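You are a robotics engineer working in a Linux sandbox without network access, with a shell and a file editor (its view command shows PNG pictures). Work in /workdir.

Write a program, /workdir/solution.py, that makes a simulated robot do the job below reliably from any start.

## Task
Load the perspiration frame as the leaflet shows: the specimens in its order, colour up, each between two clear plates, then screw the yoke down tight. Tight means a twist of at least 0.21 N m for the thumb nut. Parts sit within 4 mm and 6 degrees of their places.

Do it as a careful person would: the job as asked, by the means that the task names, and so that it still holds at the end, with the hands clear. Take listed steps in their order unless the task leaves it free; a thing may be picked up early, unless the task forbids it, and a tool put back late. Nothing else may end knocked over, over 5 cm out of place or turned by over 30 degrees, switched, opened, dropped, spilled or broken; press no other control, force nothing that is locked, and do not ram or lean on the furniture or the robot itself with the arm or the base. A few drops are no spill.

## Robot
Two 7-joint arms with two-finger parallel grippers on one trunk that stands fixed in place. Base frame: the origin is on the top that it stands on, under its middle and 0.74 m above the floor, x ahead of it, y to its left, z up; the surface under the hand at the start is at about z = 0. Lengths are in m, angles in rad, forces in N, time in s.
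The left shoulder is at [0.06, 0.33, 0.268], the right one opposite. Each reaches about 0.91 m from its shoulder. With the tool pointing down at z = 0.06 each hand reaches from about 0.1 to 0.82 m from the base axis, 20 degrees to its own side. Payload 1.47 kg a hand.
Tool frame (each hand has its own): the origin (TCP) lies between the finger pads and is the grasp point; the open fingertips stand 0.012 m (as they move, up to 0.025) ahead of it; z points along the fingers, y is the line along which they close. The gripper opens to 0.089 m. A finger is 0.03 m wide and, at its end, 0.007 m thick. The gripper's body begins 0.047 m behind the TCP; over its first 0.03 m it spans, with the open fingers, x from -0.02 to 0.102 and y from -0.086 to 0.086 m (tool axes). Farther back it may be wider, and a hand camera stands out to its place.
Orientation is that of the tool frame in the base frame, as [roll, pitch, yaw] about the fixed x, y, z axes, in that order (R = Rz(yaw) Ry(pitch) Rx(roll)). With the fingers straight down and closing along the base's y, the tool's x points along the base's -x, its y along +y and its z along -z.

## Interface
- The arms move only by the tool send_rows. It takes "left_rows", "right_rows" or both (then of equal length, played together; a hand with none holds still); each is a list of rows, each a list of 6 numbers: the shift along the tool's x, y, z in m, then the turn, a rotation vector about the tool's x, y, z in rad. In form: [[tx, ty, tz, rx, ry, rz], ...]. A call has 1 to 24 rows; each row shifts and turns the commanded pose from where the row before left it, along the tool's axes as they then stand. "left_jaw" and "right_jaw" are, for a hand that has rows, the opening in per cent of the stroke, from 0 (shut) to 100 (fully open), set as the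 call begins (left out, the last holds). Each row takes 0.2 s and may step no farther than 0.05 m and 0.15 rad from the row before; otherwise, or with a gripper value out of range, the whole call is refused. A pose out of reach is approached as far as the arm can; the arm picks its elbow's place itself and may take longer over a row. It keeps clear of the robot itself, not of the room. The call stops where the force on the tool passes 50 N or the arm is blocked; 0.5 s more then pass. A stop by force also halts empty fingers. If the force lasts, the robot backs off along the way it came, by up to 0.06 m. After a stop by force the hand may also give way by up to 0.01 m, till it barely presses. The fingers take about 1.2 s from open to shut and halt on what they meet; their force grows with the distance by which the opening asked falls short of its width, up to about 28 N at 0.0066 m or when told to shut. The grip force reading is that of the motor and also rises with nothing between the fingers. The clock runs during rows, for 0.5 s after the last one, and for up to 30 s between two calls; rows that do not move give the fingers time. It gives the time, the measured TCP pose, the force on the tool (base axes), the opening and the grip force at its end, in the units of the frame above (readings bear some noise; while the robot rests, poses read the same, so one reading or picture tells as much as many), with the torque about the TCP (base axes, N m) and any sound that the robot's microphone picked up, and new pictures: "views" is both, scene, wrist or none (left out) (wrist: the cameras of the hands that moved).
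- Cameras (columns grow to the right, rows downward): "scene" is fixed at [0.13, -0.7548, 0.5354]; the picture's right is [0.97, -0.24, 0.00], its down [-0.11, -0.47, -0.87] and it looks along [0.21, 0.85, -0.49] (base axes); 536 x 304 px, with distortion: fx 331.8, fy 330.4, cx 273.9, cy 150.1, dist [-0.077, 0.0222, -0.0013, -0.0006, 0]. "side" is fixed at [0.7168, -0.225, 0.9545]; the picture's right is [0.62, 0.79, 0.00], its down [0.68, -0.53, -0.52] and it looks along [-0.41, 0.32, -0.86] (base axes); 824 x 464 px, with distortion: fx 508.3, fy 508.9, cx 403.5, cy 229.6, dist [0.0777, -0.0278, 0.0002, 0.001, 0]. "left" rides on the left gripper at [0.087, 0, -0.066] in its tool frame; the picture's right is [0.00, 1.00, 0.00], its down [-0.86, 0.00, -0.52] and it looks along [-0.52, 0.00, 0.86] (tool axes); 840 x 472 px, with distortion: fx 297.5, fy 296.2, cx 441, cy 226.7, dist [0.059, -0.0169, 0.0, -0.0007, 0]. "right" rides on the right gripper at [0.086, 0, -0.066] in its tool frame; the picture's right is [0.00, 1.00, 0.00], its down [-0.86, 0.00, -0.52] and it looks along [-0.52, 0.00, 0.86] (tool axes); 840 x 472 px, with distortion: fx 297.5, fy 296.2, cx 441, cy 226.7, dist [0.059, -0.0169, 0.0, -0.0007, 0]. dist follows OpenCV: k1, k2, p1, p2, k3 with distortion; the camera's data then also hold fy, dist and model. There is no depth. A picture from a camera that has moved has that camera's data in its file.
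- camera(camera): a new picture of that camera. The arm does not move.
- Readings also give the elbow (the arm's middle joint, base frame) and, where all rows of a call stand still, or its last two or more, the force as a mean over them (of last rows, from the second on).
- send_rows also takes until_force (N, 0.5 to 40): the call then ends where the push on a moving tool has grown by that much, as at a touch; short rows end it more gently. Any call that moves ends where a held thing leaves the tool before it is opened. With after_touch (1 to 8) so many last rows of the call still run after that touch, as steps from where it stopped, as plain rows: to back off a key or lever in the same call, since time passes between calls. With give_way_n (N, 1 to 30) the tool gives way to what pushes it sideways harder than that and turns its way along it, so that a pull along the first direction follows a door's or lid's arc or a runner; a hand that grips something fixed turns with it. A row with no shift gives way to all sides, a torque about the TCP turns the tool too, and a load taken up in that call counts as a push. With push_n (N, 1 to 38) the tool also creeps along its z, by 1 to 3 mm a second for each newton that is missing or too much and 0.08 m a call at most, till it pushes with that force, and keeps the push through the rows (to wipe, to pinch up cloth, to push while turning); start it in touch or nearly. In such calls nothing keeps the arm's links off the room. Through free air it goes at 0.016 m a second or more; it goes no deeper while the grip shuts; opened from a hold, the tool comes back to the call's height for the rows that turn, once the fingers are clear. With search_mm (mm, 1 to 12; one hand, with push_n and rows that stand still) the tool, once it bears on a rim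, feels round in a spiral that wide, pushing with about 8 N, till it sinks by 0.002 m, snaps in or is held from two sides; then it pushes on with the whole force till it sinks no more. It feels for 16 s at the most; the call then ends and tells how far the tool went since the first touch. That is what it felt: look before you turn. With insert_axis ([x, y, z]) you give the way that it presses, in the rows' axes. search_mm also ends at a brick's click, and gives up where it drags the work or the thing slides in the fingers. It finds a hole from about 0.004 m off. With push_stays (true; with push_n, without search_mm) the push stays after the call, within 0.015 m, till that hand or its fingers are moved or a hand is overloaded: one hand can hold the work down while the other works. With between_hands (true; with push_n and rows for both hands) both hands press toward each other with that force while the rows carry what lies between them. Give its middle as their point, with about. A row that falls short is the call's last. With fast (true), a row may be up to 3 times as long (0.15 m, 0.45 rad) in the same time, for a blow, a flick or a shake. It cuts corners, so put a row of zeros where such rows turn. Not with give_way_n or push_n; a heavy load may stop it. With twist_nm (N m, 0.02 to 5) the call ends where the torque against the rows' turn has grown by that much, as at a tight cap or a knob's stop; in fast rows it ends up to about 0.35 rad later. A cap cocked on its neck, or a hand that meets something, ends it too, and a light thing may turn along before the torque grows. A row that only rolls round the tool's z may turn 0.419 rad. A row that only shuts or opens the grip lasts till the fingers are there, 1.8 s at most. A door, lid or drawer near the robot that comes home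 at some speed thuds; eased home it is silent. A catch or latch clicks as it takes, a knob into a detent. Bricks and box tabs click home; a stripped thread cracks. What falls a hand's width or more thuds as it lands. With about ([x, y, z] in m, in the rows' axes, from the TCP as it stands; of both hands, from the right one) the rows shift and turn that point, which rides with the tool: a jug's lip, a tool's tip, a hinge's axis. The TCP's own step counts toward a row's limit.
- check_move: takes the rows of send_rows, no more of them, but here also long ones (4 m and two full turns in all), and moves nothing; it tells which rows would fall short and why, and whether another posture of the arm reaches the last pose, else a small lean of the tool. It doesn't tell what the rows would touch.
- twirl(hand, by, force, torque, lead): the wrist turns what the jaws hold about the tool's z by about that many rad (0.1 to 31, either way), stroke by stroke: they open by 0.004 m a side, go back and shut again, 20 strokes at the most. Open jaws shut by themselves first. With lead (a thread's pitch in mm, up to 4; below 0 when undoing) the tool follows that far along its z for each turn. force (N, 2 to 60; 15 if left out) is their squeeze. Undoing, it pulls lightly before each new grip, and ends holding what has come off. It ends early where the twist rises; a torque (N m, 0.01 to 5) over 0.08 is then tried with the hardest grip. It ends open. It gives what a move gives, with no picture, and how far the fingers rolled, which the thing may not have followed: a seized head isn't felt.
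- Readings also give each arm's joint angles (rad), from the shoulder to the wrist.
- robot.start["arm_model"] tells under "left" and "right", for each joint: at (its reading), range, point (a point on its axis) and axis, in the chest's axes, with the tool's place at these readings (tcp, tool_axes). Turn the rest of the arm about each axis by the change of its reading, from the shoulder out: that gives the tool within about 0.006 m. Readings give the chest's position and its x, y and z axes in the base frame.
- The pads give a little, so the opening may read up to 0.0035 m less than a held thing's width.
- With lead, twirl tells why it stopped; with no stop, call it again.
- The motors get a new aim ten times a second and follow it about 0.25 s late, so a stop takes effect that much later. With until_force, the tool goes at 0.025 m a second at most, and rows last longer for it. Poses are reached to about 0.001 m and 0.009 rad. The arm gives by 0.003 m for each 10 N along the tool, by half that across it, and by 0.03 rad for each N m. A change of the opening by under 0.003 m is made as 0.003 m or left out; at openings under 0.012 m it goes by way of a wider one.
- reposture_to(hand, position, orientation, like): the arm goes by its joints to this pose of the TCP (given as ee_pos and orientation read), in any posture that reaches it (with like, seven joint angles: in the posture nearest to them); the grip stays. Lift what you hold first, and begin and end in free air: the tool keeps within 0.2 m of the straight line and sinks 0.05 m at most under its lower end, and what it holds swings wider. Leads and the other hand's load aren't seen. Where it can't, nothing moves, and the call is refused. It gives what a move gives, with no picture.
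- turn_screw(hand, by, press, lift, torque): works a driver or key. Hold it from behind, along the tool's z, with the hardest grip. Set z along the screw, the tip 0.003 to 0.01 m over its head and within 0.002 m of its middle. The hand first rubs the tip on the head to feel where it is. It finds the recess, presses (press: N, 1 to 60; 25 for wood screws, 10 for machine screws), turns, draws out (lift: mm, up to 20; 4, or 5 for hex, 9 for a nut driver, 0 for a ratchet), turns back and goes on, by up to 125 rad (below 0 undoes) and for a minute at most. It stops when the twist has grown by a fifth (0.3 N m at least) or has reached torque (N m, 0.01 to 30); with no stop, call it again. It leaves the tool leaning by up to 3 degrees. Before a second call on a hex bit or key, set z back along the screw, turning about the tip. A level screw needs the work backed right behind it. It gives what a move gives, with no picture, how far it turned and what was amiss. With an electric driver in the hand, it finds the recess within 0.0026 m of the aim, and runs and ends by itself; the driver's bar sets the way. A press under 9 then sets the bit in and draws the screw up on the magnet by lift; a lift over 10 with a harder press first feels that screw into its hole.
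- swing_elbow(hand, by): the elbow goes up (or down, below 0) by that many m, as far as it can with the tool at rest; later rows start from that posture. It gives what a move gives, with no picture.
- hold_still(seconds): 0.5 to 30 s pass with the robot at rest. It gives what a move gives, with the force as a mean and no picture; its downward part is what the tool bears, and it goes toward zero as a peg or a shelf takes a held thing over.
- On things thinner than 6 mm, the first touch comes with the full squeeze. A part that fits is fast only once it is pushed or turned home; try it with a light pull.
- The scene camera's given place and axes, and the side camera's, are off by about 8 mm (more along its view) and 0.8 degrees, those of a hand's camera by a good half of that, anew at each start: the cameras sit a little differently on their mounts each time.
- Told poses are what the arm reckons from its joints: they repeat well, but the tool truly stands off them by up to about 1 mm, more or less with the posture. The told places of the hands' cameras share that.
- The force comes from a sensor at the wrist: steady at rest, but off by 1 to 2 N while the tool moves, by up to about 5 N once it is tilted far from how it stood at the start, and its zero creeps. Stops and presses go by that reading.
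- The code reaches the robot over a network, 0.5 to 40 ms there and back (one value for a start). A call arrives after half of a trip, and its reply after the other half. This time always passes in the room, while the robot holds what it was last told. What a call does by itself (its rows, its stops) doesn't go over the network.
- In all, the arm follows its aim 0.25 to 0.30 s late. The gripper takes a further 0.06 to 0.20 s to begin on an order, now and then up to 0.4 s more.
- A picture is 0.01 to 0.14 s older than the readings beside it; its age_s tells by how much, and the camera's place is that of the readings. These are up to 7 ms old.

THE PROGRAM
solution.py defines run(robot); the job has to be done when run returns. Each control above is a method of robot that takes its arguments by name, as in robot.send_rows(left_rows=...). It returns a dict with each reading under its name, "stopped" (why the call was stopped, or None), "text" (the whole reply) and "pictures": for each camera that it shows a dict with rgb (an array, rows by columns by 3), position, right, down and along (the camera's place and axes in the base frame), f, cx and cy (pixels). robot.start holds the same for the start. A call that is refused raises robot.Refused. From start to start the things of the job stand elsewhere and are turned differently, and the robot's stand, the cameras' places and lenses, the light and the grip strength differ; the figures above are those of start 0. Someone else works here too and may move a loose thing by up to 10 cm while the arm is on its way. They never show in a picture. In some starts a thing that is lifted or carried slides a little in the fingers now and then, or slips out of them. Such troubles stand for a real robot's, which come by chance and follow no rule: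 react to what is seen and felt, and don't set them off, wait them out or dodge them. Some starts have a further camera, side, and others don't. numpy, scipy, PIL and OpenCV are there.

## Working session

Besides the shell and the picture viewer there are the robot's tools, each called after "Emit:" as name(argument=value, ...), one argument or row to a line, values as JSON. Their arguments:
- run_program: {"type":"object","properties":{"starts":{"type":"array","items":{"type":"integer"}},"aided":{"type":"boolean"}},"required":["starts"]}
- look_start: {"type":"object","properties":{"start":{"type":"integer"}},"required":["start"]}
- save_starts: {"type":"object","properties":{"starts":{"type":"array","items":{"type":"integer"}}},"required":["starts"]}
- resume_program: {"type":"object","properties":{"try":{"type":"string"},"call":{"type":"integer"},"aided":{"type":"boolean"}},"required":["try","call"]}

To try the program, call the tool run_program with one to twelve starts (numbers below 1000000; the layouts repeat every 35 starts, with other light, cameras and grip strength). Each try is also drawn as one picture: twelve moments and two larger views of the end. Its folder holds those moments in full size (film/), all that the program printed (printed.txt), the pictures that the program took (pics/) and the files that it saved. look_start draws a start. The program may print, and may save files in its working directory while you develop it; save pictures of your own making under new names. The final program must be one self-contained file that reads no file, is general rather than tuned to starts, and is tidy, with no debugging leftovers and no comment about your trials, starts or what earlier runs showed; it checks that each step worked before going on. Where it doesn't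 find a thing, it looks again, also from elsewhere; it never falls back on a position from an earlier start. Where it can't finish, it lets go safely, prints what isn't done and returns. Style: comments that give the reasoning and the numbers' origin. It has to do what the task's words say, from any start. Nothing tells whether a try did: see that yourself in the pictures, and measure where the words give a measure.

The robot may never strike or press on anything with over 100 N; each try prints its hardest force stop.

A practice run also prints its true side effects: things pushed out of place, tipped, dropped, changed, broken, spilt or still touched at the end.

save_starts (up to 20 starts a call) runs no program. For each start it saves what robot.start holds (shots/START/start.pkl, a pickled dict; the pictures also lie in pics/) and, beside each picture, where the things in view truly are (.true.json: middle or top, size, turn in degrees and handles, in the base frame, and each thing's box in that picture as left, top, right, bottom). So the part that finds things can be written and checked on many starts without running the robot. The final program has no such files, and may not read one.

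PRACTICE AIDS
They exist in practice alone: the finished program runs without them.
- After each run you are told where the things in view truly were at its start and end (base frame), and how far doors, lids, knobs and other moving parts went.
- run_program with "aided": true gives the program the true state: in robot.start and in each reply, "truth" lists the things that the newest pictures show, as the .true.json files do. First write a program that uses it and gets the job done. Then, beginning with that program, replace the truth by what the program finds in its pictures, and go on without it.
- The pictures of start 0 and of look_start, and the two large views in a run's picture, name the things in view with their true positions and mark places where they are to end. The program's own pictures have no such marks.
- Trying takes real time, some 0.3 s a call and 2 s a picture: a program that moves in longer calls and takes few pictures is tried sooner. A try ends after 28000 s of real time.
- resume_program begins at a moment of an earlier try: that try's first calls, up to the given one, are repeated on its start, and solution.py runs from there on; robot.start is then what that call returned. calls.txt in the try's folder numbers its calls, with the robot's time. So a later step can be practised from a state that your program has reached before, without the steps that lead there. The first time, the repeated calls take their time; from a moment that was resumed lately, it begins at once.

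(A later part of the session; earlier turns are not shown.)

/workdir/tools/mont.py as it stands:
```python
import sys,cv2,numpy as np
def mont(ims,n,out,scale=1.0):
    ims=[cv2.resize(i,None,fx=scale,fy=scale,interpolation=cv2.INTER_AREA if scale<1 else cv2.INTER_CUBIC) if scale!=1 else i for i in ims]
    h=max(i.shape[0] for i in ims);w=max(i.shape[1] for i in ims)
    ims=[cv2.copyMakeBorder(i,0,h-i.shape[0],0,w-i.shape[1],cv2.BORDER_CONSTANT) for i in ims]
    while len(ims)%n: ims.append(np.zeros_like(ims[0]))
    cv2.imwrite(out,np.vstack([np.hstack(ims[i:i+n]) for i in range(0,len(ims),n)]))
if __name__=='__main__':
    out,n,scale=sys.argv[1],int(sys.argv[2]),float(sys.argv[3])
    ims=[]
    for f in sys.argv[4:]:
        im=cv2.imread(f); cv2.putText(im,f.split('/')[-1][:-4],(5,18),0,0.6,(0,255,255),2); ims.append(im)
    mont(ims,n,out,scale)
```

View /workdir/view/a.png

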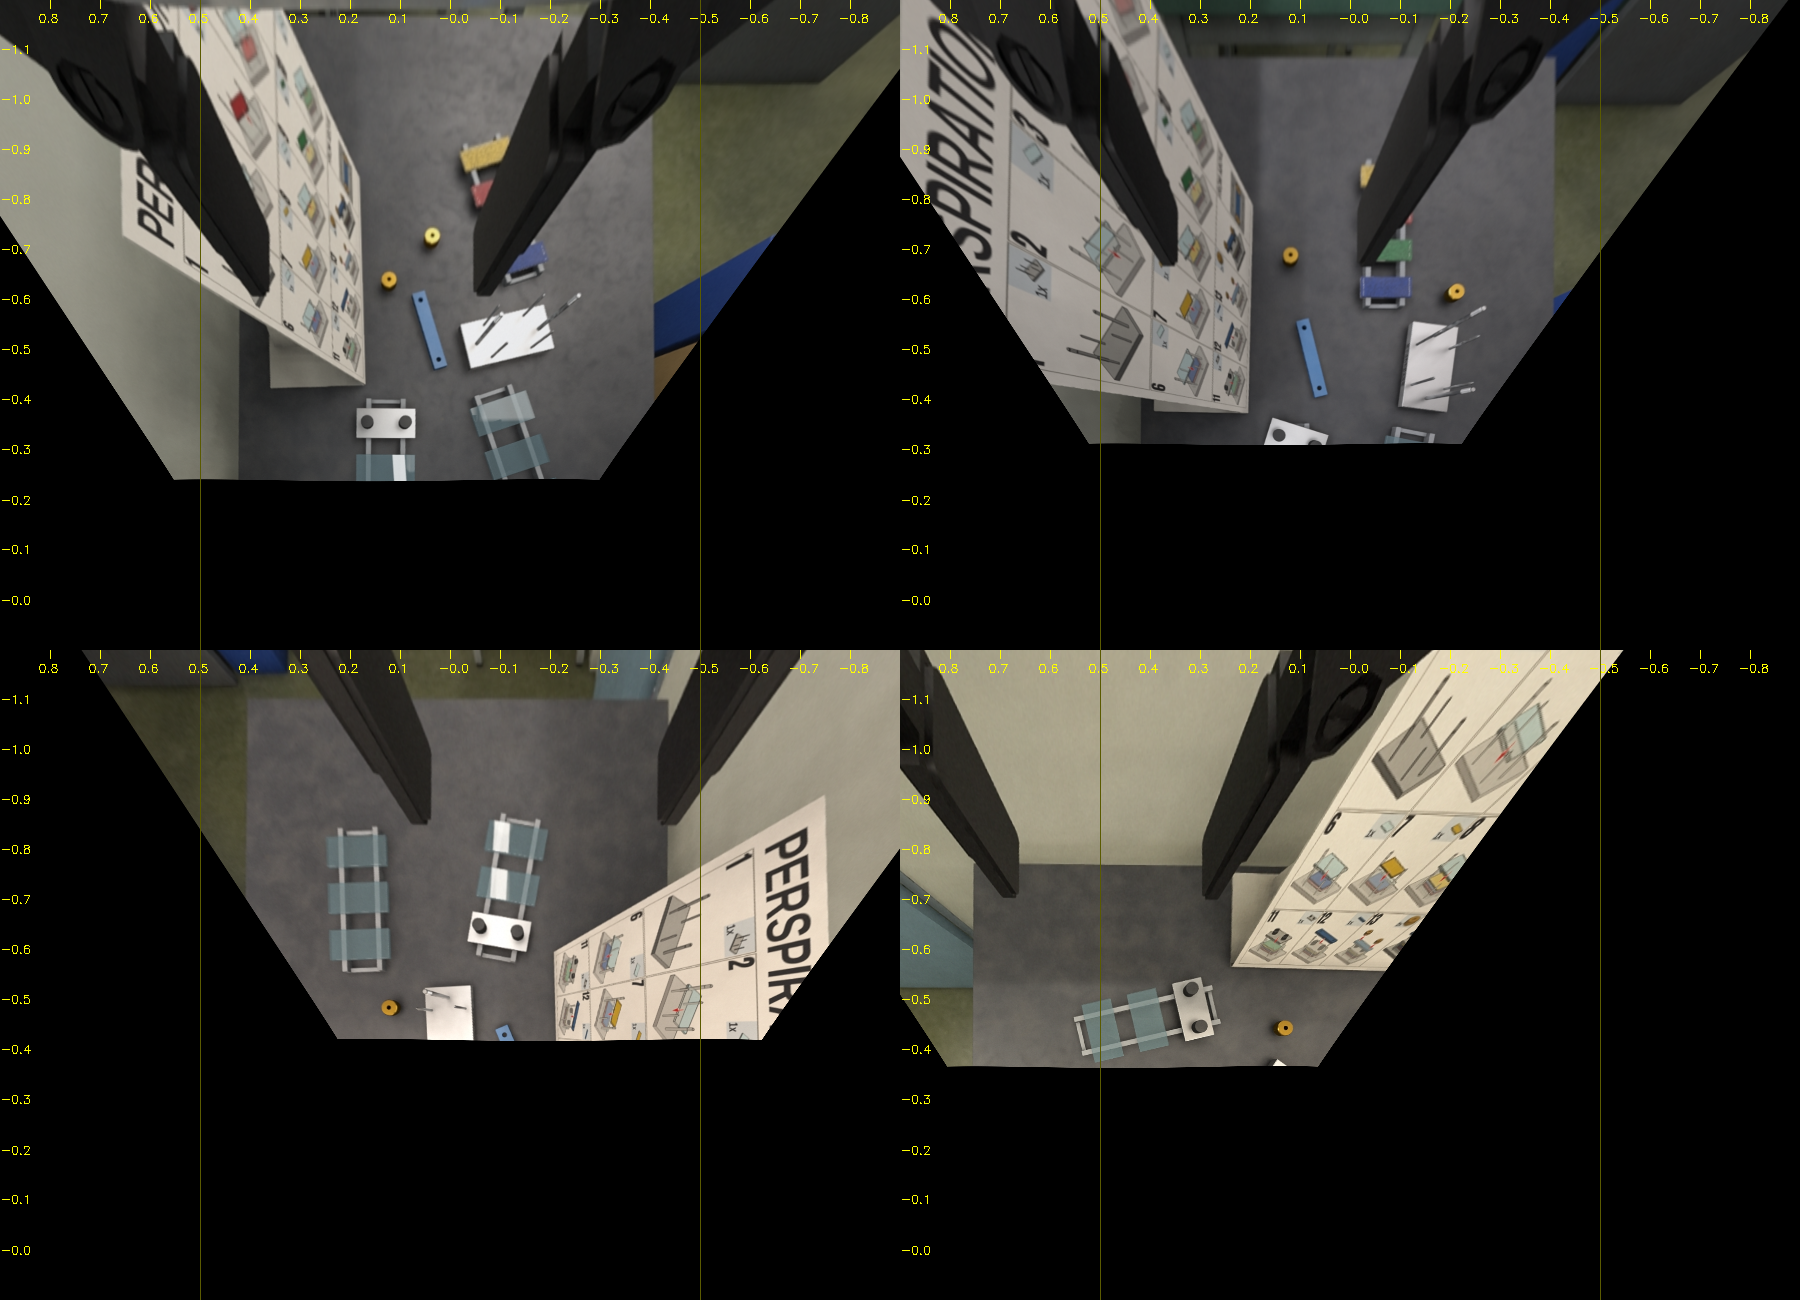

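```bash
cd /workdir; python3 - <<'E'
import pickle,numpy as np
for s in (0,3,7,9,19,24,26):
    L=pickle.load(open(f'runs/008_start{s}/log.pkl','rb'))
    for l in L:
        if l['tag']=='survey': print(s,l['cam'],l['k'],l['state'][l['cam']+'_elbow'],l['state'][l['cam']+'_joint angles'],l['state'][l['cam']+'_ee_pos'])
    if s==3: break
for s in range(35):
    st=pickle.load(open(f'shots/{s}/start.pkl','rb'))
    print(s,st['left_ee_pos'],st['left_elbow'],st['right_ee_pos'],st['right_elbow'],list(st['pictures']))
E
cat runs/008_start4/calls.txt | cut -c1-200;  cat runs/008_start10/printed.txt | head -3; cat runs/008_start22/printed.txt | head -3;  cat runs/008_start22/calls.txt | cut -c1-200
```

```text
0 left 1 [-0.003, 0.346, 0.5589] [0.227, -0.396, -0.019, 2.061, 0.154, 1.789, -2.677] [0.3259, 0.2341, 0.3484]
0 left 2 [-0.05, 0.3531, 0.5438] [0.225, -0.564, 0.045, 2.136, 0.024, 1.569, -2.623] [0.354, 0.2414, 0.3742]
0 left 3 [-0.098, 0.3591, 0.5191] [0.218, -0.745, 0.119, 2.248, -0.105, 1.342, -2.569] [0.3702, 0.2451, 0.4076]
0 right 1 [0.013, -0.394, 0.5552] [0.693, -0.429, -0.379, 2.058, 0.044, 1.777, -2.519] [0.3271, -0.2346, 0.3491]
0 right 2 [-0.0269, -0.4149, 0.5398] [0.668, -0.592, -0.251, 2.135, -0.141, 1.58, -2.431] [0.3536, -0.2408, 0.3745]
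0 right 3 [-0.065, -0.43, 0.519] [0.63, -0.742, -0.126, 2.234, -0.33, 1.401, -2.349] [0.3705, -0.2463, 0.4073]
3 left 1 [0.0001, 0.3521, 0.559] [0.291, -0.393, -0.068, 2.056, 0.134, 1.787, -2.644] [0.3274, 0.2346, 0.3487]
3 left 2 [-0.047, 0.362, 0.544] [0.29, -0.564, -0.002, 2.136, 0.007, 1.571, -2.602] [0.3532, 0.2411, 0.3738]
3 left 3 [-0.096, 0.3689, 0.5189] [0.276, -0.747, 0.086, 2.251, -0.141, 1.344, -2.534] [0.37, 0.246, 0.4076]
3 right 1 [0.0, -0.348, 0.5592] [0.258, -0.389, -0.042, 2.056, 0.14, 1.791, -2.66] [0.3273, -0.2349, 0.3479]
3 right 2 [-0.0492, -0.3571, 0.544] [0.257, -0.564, 0.026, 2.135, 0.014, 1.569, -2.613] [0.3532, -0.2413, 0.374]
3 right 3 [-0.0982, -0.3591, 0.5189] [0.22, -0.745, 0.117, 2.248, -0.11, 1.339, -2.566] [0.3713, -0.2456, 0.408]
0 [0.4854, 0.4539, 0.2726] [0.101, 0.2722, 0.5571] [0.3803, -0.0936, 0.3154] [0.046, -0.36, 0.5641] ['scene', 'right', 'left', 'side']
1 [0.4215, 0.1904, 0.3094] [0.0538, 0.4069, 0.555] [0.3796, -0.0972, 0.2989] [0.044, -0.3619, 0.5641] ['scene', 'right', 'left', 'side']
2 [0.4225, 0.4646, 0.288] [0.0277, 0.303, 0.5629] [0.4931, 0.0159, 0.3137] [0.1681, -0.26, 0.5361] ['scene', 'right', 'left', 'side']
3 [0.4625, -0.0132, 0.3336] [0.143, 0.2689, 0.5471] [0.0688, -0.7305, 0.326] [0.056, -0.3039, 0.5651] ['scene', 'right', 'left', 'side']
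4 [0.3616, 0.1497, 0.3226] [0.007, 0.3879, 0.555] [0.4067, -0.2211, 0.3021] [0.0669, -0.4791, 0.5261] ['scene', 'right', 'left', 'side']
5 [0.3905, 0.4948, 0.3133] [0.0152, 0.2899, 0.56] [0.4616, -0.0338, 0.3044] [0.12, -0.2899, 0.5568] ['scene', 'right', 'left', 'side']
6 [0.3972, 0.5326, 0.2792] [0.0461, 0.293, 0.5628] [0.387, 0.0596, 0.3453] [0.1163, -0.2671, 0.553] ['scene', 'right', 'left', 'side']
7 [0.3897, 0.3805, 0.2927] [-0.018, 0.2528, 0.545] [0.3886, -0.0465, 0.3219] [0.063, -0.3231, 0.566] ['scene', 'right', 'left', 'side']
8 [0.3837, 0.5132, 0.327] [0.0481, 0.25, 0.5548] [0.3192, 0.0266, 0.3726] [0.0681, -0.3139, 0.5649] ['scene', 'right', 'left', 'side']
9 [0.3517, 0.4559, 0.3598] [-0.0201, 0.256, 0.5451] [0.3885, 0.0483, 0.3292] [0.1099, -0.2752, 0.5561] ['scene', 'right', 'left', 'side']
10 [0.4305, 0.1696, 0.2763] [0.0489, 0.3561, 0.5641] [0.3561, -0.1627, 0.3621] [0.034, -0.434, 0.5459] ['scene', 'right', 'left', 'side']
11 [0.4085, 0.3498, 0.3037] [-0.006, 0.25, 0.5472] [0.4628, 0.0099, 0.2802] [0.1423, -0.272, 0.5481] ['scene', 'right', 'left', 'side']
12 [0.4213, 0.4354, 0.2796] [0.0349, 0.255, 0.555] [0.3894, 0.0408, 0.3228] [0.1072, -0.279, 0.558] ['scene', 'right', 'left', 'side']
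13 [0.4198, 0.369, 0.3114] [0.016, 0.2309, 0.545] [0.3838, -0.079, 0.3461] [0.0509, -0.345, 0.5649] ['scene', 'right', 'left', 'side']
14 [0.4055, 0.4955, 0.3144] [0.0338, 0.286, 0.5611] [0.4625, 0.0051, 0.3661] [0.1442, -0.2699, 0.547] ['scene', 'right', 'left', 'side']
15 [0.3796, 0.488, 0.3493] [0.0091, 0.281, 0.5569] [0.4622, 0.0206, 0.3055] [0.146, -0.2669, 0.5458] ['scene', 'right', 'left', 'side']
16 [0.3127, 0.4632, 0.376] [-0.0169, 0.212, 0.5301] [0.3894, 0.0423, 0.2803] [0.1078, -0.278, 0.557] ['scene', 'right', 'left', 'side']
17 [0.3398, 0.4394, 0.3459] [-0.025, 0.2282, 0.534] [0.389, 0.0438, 0.2781] [0.1088, -0.2771, 0.5569] ['scene', 'right', 'left', 'side']
18 [0.3793, 0.5163, 0.377] [0.0291, 0.2809, 0.5599] [0.3904, 0.0347, 0.3356] [0.1051, -0.282, 0.5579] ['scene', 'right', 'left', 'side']
19 [0.4111, 0.4917, 0.303] [0.0409, 0.2779, 0.5612] [0.4629, 0.0056, 0.3643] [0.144, -0.27, 0.5468] ['scene', 'right', 'left', 'side']
20 [0.3164, -0.0472, 0.3744] [0.078, 0.3011, 0.5641] [0.0776, -0.7302, 0.3058] [0.0578, -0.3039, 0.5651] ['scene', 'right', 'left', 'side']
21 [0.3393, 0.4695, 0.3486] [0.0039, 0.2132, 0.536] [0.391, 0.0339, 0.3292] [0.1038, -0.283, 0.5591] ['scene', 'right', 'left', 'side']
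22 [0.4072, 0.2197, 0.3116] [0.0148, 0.3891, 0.5559] [0.5424, -0.1765, 0.322] [0.174, -0.3891, 0.537] ['scene', 'right', 'left', 'side']
23 [0.3926, 0.2461, 0.2787] [0.0659, 0.5189, 0.4979] [0.3752, -0.1121, 0.3408] [0.0438, -0.381, 0.5611] ['scene', 'right', 'left', 'side']
24 [0.3166, -0.0486, 0.3759] [0.076, 0.298, 0.564] [0.1863, -0.7099, 0.3689] [0.0499, -0.3092, 0.5651] ['scene', 'right', 'left', 'side']
25 [0.4183, 0.4844, 0.31] [0.0288, 0.3081, 0.5629] [0.3848, 0.0728, 0.3481] [0.1201, -0.2591, 0.5512] ['scene', 'right', 'left', 'side']
26 [0.3537, 0.4199, 0.3394] [-0.018, 0.218, 0.5332] [0.4624, 0.0131, 0.3405] [0.1426, -0.267, 0.547] ['scene', 'right', 'left', 'side']
27 [0.3435, 0.5283, 0.3753] [0.0211, 0.2578, 0.554] [0.4625, 0.0086, 0.3046] [0.1411, -0.2722, 0.5491] ['scene', 'right', 'left', 'side']
28 [0.3416, 0.4948, 0.3452] [-0.012, 0.2591, 0.5481] [0.3864, 0.0623, 0.3409] [0.1157, -0.266, 0.553] ['scene', 'right', 'left', 'side']
29 [0.4021, 0.4838, 0.2816] [0.026, 0.284, 0.5601] [0.385, 0.0705, 0.3694] [0.1221, -0.2581, 0.5499] ['scene', 'right', 'left', 'side']
30 [0.3736, 0.3336, 0.3333] [-0.006, 0.5051, 0.4989] [0.4906, -0.0878, 0.3699] [0.1258, -0.2992, 0.5571] ['scene', 'right', 'left', 'side']
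31 [0.4429, 0.4159, 0.2941] [0.036, 0.2879, 0.562] [0.4623, 0.0003, 0.2743] [0.1371, -0.2751, 0.5498] ['scene', 'right', 'left', 'side']
32 [0.3194, -0.0253, 0.3684] [0.0502, 0.301, 0.5641] [0.0677, -0.7305, 0.2966] [0.058, -0.304, 0.5651] ['scene', 'right', 'left', 'side']
33 [0.4345, 0.4131, 0.2823] [0.0359, 0.2599, 0.556] [0.461, 0.0382, 0.272] [0.1509, -0.2552, 0.5408] ['scene', 'right', 'left', 'side']
34 [0.4622, -0.0081, 0.2851] [0.139, 0.27, 0.5491] [0.0682, -0.7309, 0.3342] [0.048, -0.304, 0.5641] ['scene', 'right', 'left', 'side']
1 1.4 s send_rows
2 1.6 s check_move
3 4.2 s send_rows
4 5.5 s send_rows
5 5.6 s check_move
6 8.2 s send_rows
7 8.3 s check_move
8 10.9 s send_rows
9 10.9 s camera
10 11.0 s check_move
11 13.4 s send_rows
  [11] send_rows stopped: stopped in row 7 (left hand): the arm was blocked (forearm on something outside); the commanded pose is now the measured one
Traceback (most recent call last):
Traceback (most recent call last):
1 1.4 s send_rows
2 1.6 s check_move
3 3.1 s send_rows
```

```bash
cd /workdir
python3 - <<'E'
import sys,glob; sys.path.insert(0,'tools')
from mont import mont
import cv2
ims=[]
for s in (3,7,9,19,24,26):
    fs=sorted(glob.glob(f'runs/008_start{s}/pics/0[1-9]*_*.png'))
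    for f in (fs[0],fs[2],fs[4]): ims.append(cv2.imread(f))
mont(ims,3,'view/a.png',0.7)
E
```

```text
(no output)
```

View /workdir/view/a.png

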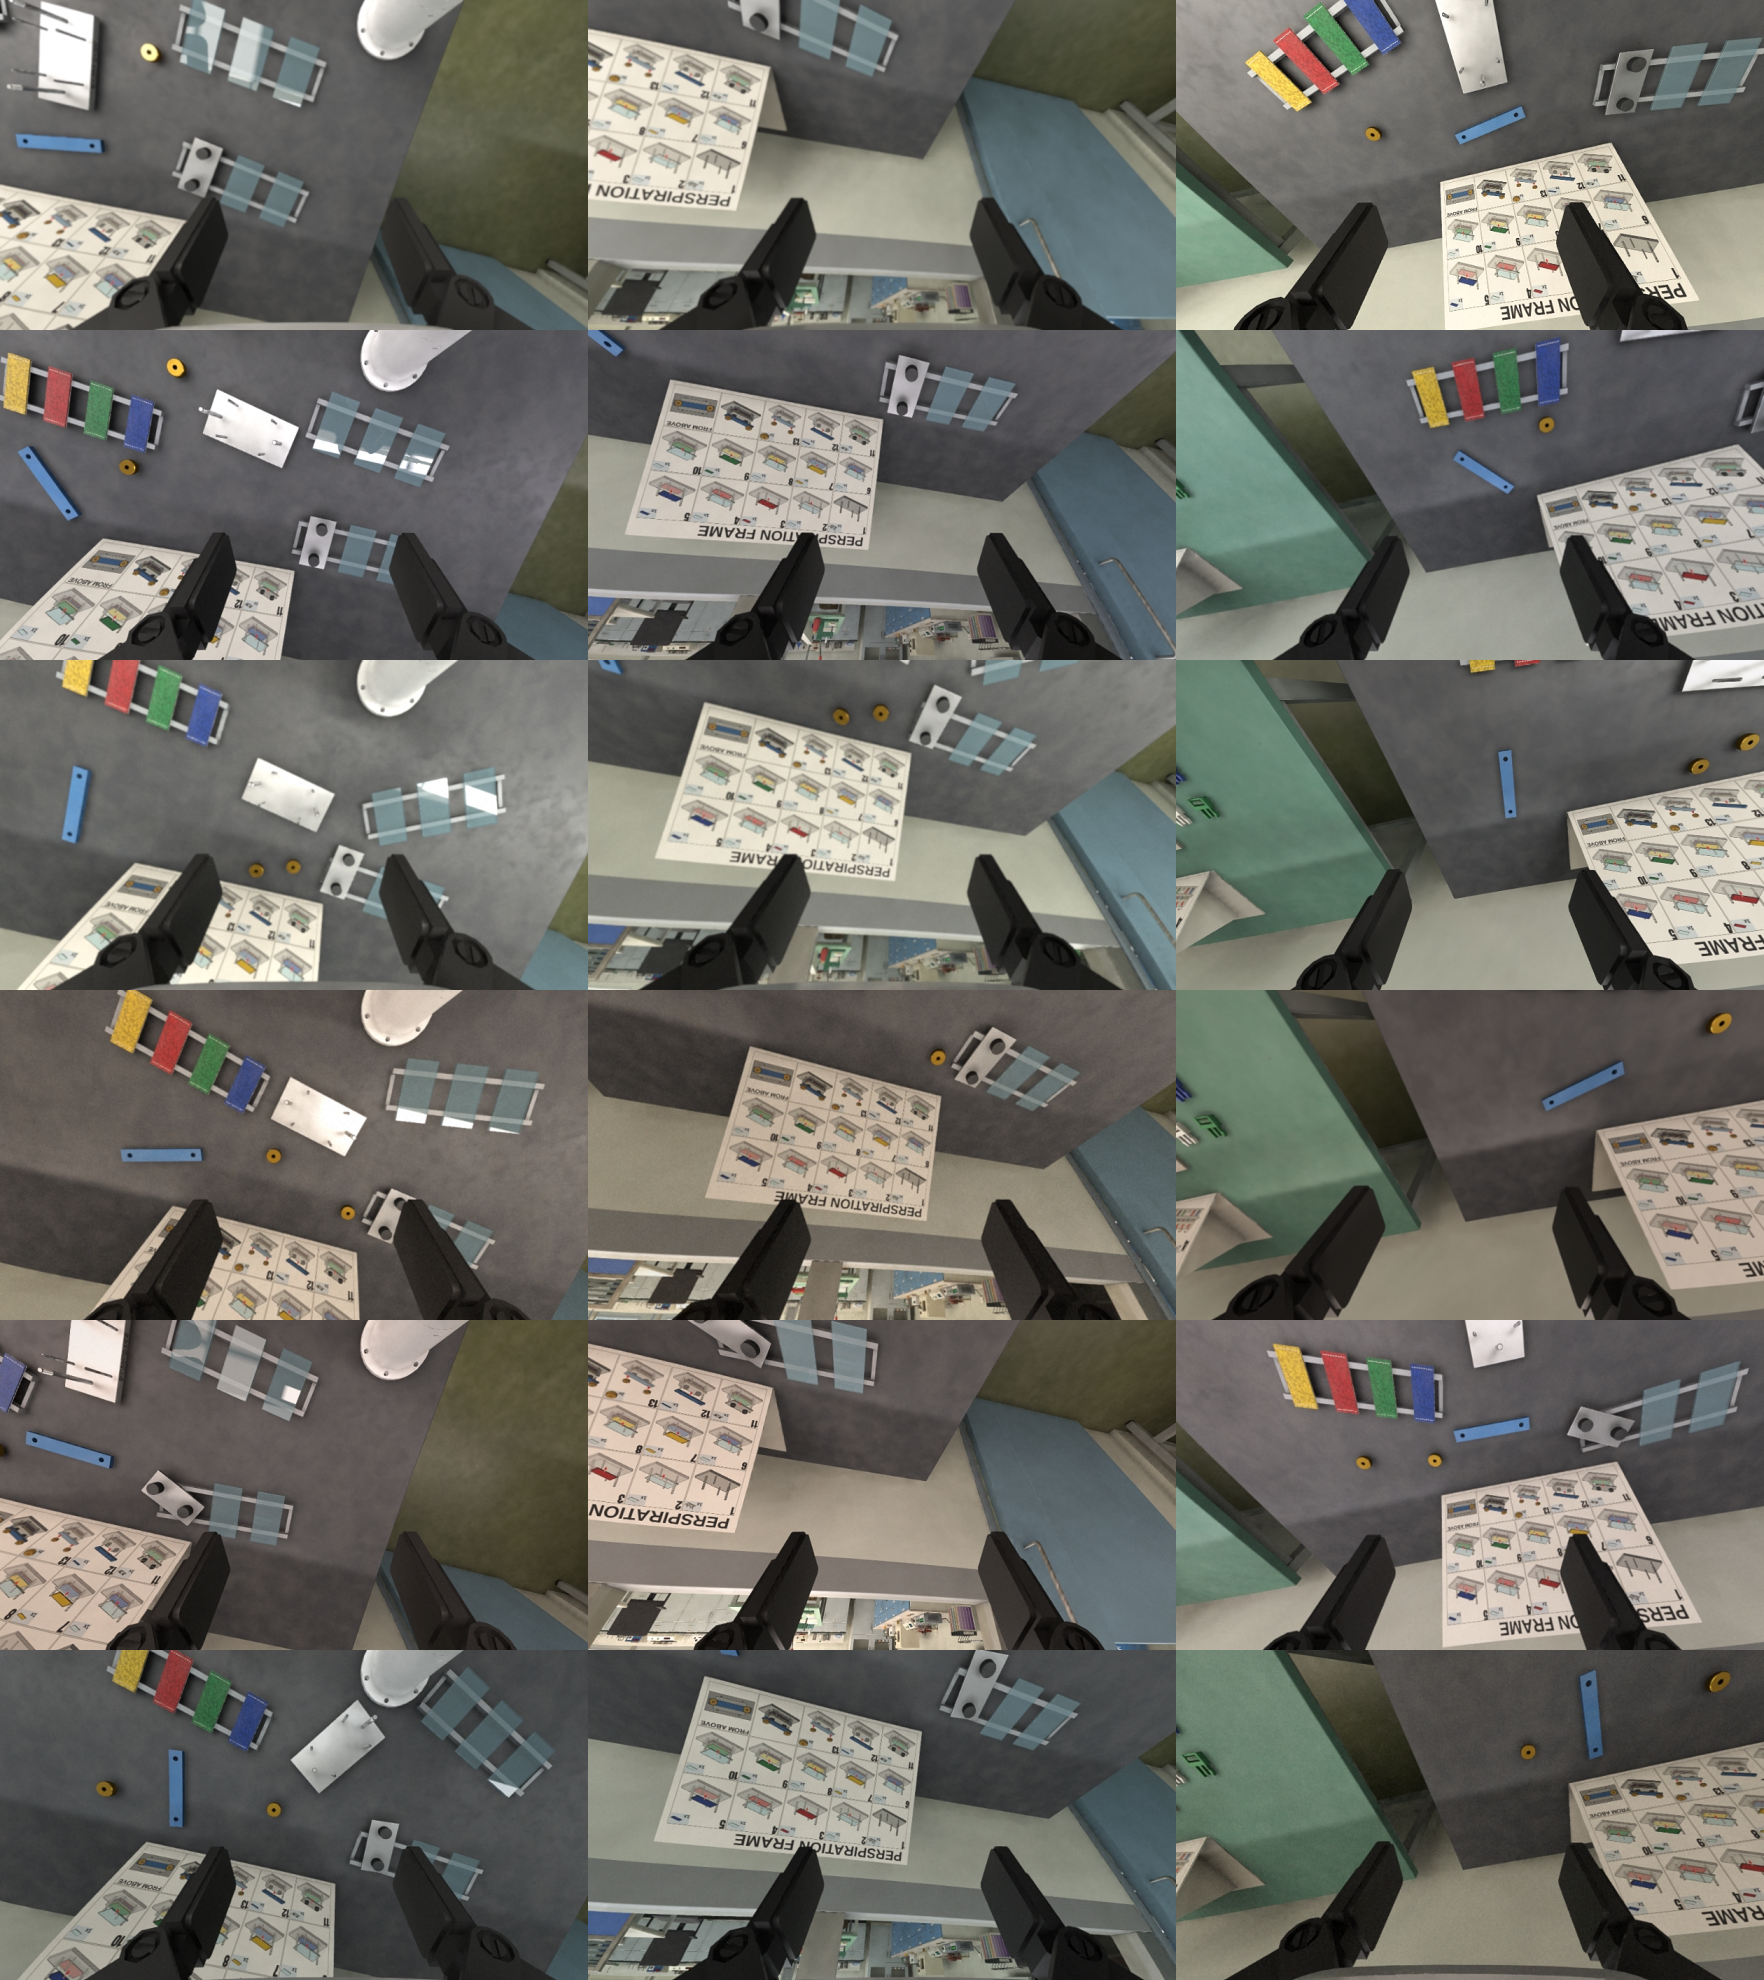

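```bash
cd /workdir; ls runs/007_start0/pics/*.png | tr '\n' ' '; cat dev/ex5.py | head -70; python3 - <<'E'
import pickle
L=pickle.load(open('runs/007_start0/log.pkl','rb'))
print(type(L),len(L)); 
for i,l in enumerate(L): print(i,{k:(v if k in('tag','cam') else '') for k,v in l.items() if k in ('tag','cam')} if isinstance(l,dict) else [type(x) for x in l])
E
```

```text
runs/007_start0/pics/000_left.png runs/007_start0/pics/000_right.png runs/007_start0/pics/000_scene.png runs/007_start0/pics/000_side.png runs/007_start0/pics/005_right.png runs/007_start0/pics/008_right.png runs/007_start0/pics/011_right.png runs/007_start0/pics/014_right.png runs/007_start0/pics/017_right.png runs/007_start0/pics/023_right.png runs/007_start0/pics/027_right.png runs/007_start0/pics/028_side.png runs/007_start0/pics/032_right.png runs/007_start0/pics/033_right.png runs/007_start0/pics/033_scene.png runs/007_start0/pics/036_right.png runs/007_start0/pics/039_right.png runs/007_start0/pics/043_right.png runs/007_start0/pics/045_right.png runs/007_start0/pics/048_right.png runs/007_start0/pics/054_right.png runs/007_start0/pics/058_right.png runs/007_start0/pics/059_side.png runs/007_start0/pics/063_right.png runs/007_start0/pics/064_right.png runs/007_start0/pics/064_scene.png runs/007_start0/pics/069_left.png runs/007_start0/pics/073_left.png 
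Z=[0.]*6
def run(robot):
    b = Bot(robot)
    def still(h='right',**k): return b.upd(robot.send_rows(**{h+'_rows':[Z]},**k))
    def show(t,h='right'): print(t,b.st['stopped'],b.st['t'],b.st[h+'_ee_pos'],b.st[h+'_ft_force'],b.st[h+'_torque'],b.st[h+'_finger_gap'],b.st[h+'_finger_force'],[ (k,v) for k,v in b.st.items() if 'sound' in k or 'hear' in k])
    def tr(n): print('   ',[(t['name'],t['centre'],t['yaw'],t['tilt'],t['foot_top_z']) for t in b.st['truth'] if t['name'].startswith(n) and np.hypot(t['centre'][0]-.2966,t['centre'][1]-.0984)<.05])
    b.move('left',[0.3,0.55,0.3],down(0.3))
    base=np.array([0.2966,0.0984]); by=np.radians(54.9)
    for name,xy,yaw,w,ztip,tip,zplace in [('acr',(0.26,0.269),20,0.058,0.0115,0.0212,0.012),('web',(0.266,-0.058),-1,0.04,0.011,0.0239,0.017)]:
        R=down(np.radians(yaw))
        b.move('right',list(xy)+[0.14],R,jaw=(w+0.014)/0.0889*100); still(); b.snap('right',name+' hover')
        b.move('right',list(xy)+[0.06],R); still(); b.snap('right',name+' hover')
        b.move('right',list(xy)+[ztip+tip],R,until_force=4,step=0.01); show('down'); still(); b.snap('right',name+' low')
        b.jaw('right',w-0.008); show('shut'); b.snap('right',name+' shut')
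        b.move('right',list(xy)+[0.14],R); still(); show('up'); b.snap('right',name+' held')
        b.move('right',list(base)+[0.14],down(by)); still(); b.move('right',list(base)+[0.122],down(by)); still(); show('over'); b.snap('right',name+' over')
        b.move('right',list(base)+[zplace+tip-0.004],down(by),until_force=4,step=0.01); show('placed'); still(); show('still'); b.snap('right',name+' placed'); b.snap('side')
        b.jaw('right',w+0.012); show('open')
        b.move('right',list(base)+[0.14],down(by)); still(); b.snap('right',name+' after'); still(views='both'); tr(name)
    # view of the right gripper from the left camera
    b.move('right',[0.33,-0.02,0.2],down(0),jaw=80)
    b.move('left',[0.33,0.27,0.26],down(-np.pi/2,0.8)); still('left'); b.snap('left','grip')
    b.move('right',[0.33,-0.02,0.2],down(np.pi/2)); still(); b.snap('left','grip')
    b.save()
<class 'list'> 20
0 {'tag': 'acr hover', 'cam': 'right'}
1 {'tag': 'acr hover', 'cam': 'right'}
2 {'tag': 'acr low', 'cam': 'right'}
3 {'tag': 'acr shut', 'cam': 'right'}
4 {'tag': 'acr held', 'cam': 'right'}
5 {'tag': 'acr over', 'cam': 'right'}
6 {'tag': 'acr placed', 'cam': 'right'}
7 {'tag': '', 'cam': 'side'}
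8 {'tag': 'acr after', 'cam': 'right'}
9 {'tag': 'web hover', 'cam': 'right'}
10 {'tag': 'web hover', 'cam': 'right'}
11 {'tag': 'web low', 'cam': 'right'}
12 {'tag': 'web shut', 'cam': 'right'}
13 {'tag': 'web held', 'cam': 'right'}
14 {'tag': 'web over', 'cam': 'right'}
15 {'tag': 'web placed', 'cam': 'right'}
16 {'tag': '', 'cam': 'side'}
17 {'tag': 'web after', 'cam': 'right'}
18 {'tag': 'grip', 'cam': 'left'}
19 {'tag': 'grip', 'cam': 'left'}
```

```bash
cd /workdir; p=runs/007_start0/pics; python3 tools/mont.py view/a.png 2 1.0 $p/005_right.png $p/011_right.png $p/017_right.png $p/023_right.png $p/027_right.png $p/032_right.png $p/054_right.png $p/063_right.png
```

```text
(no output)
```

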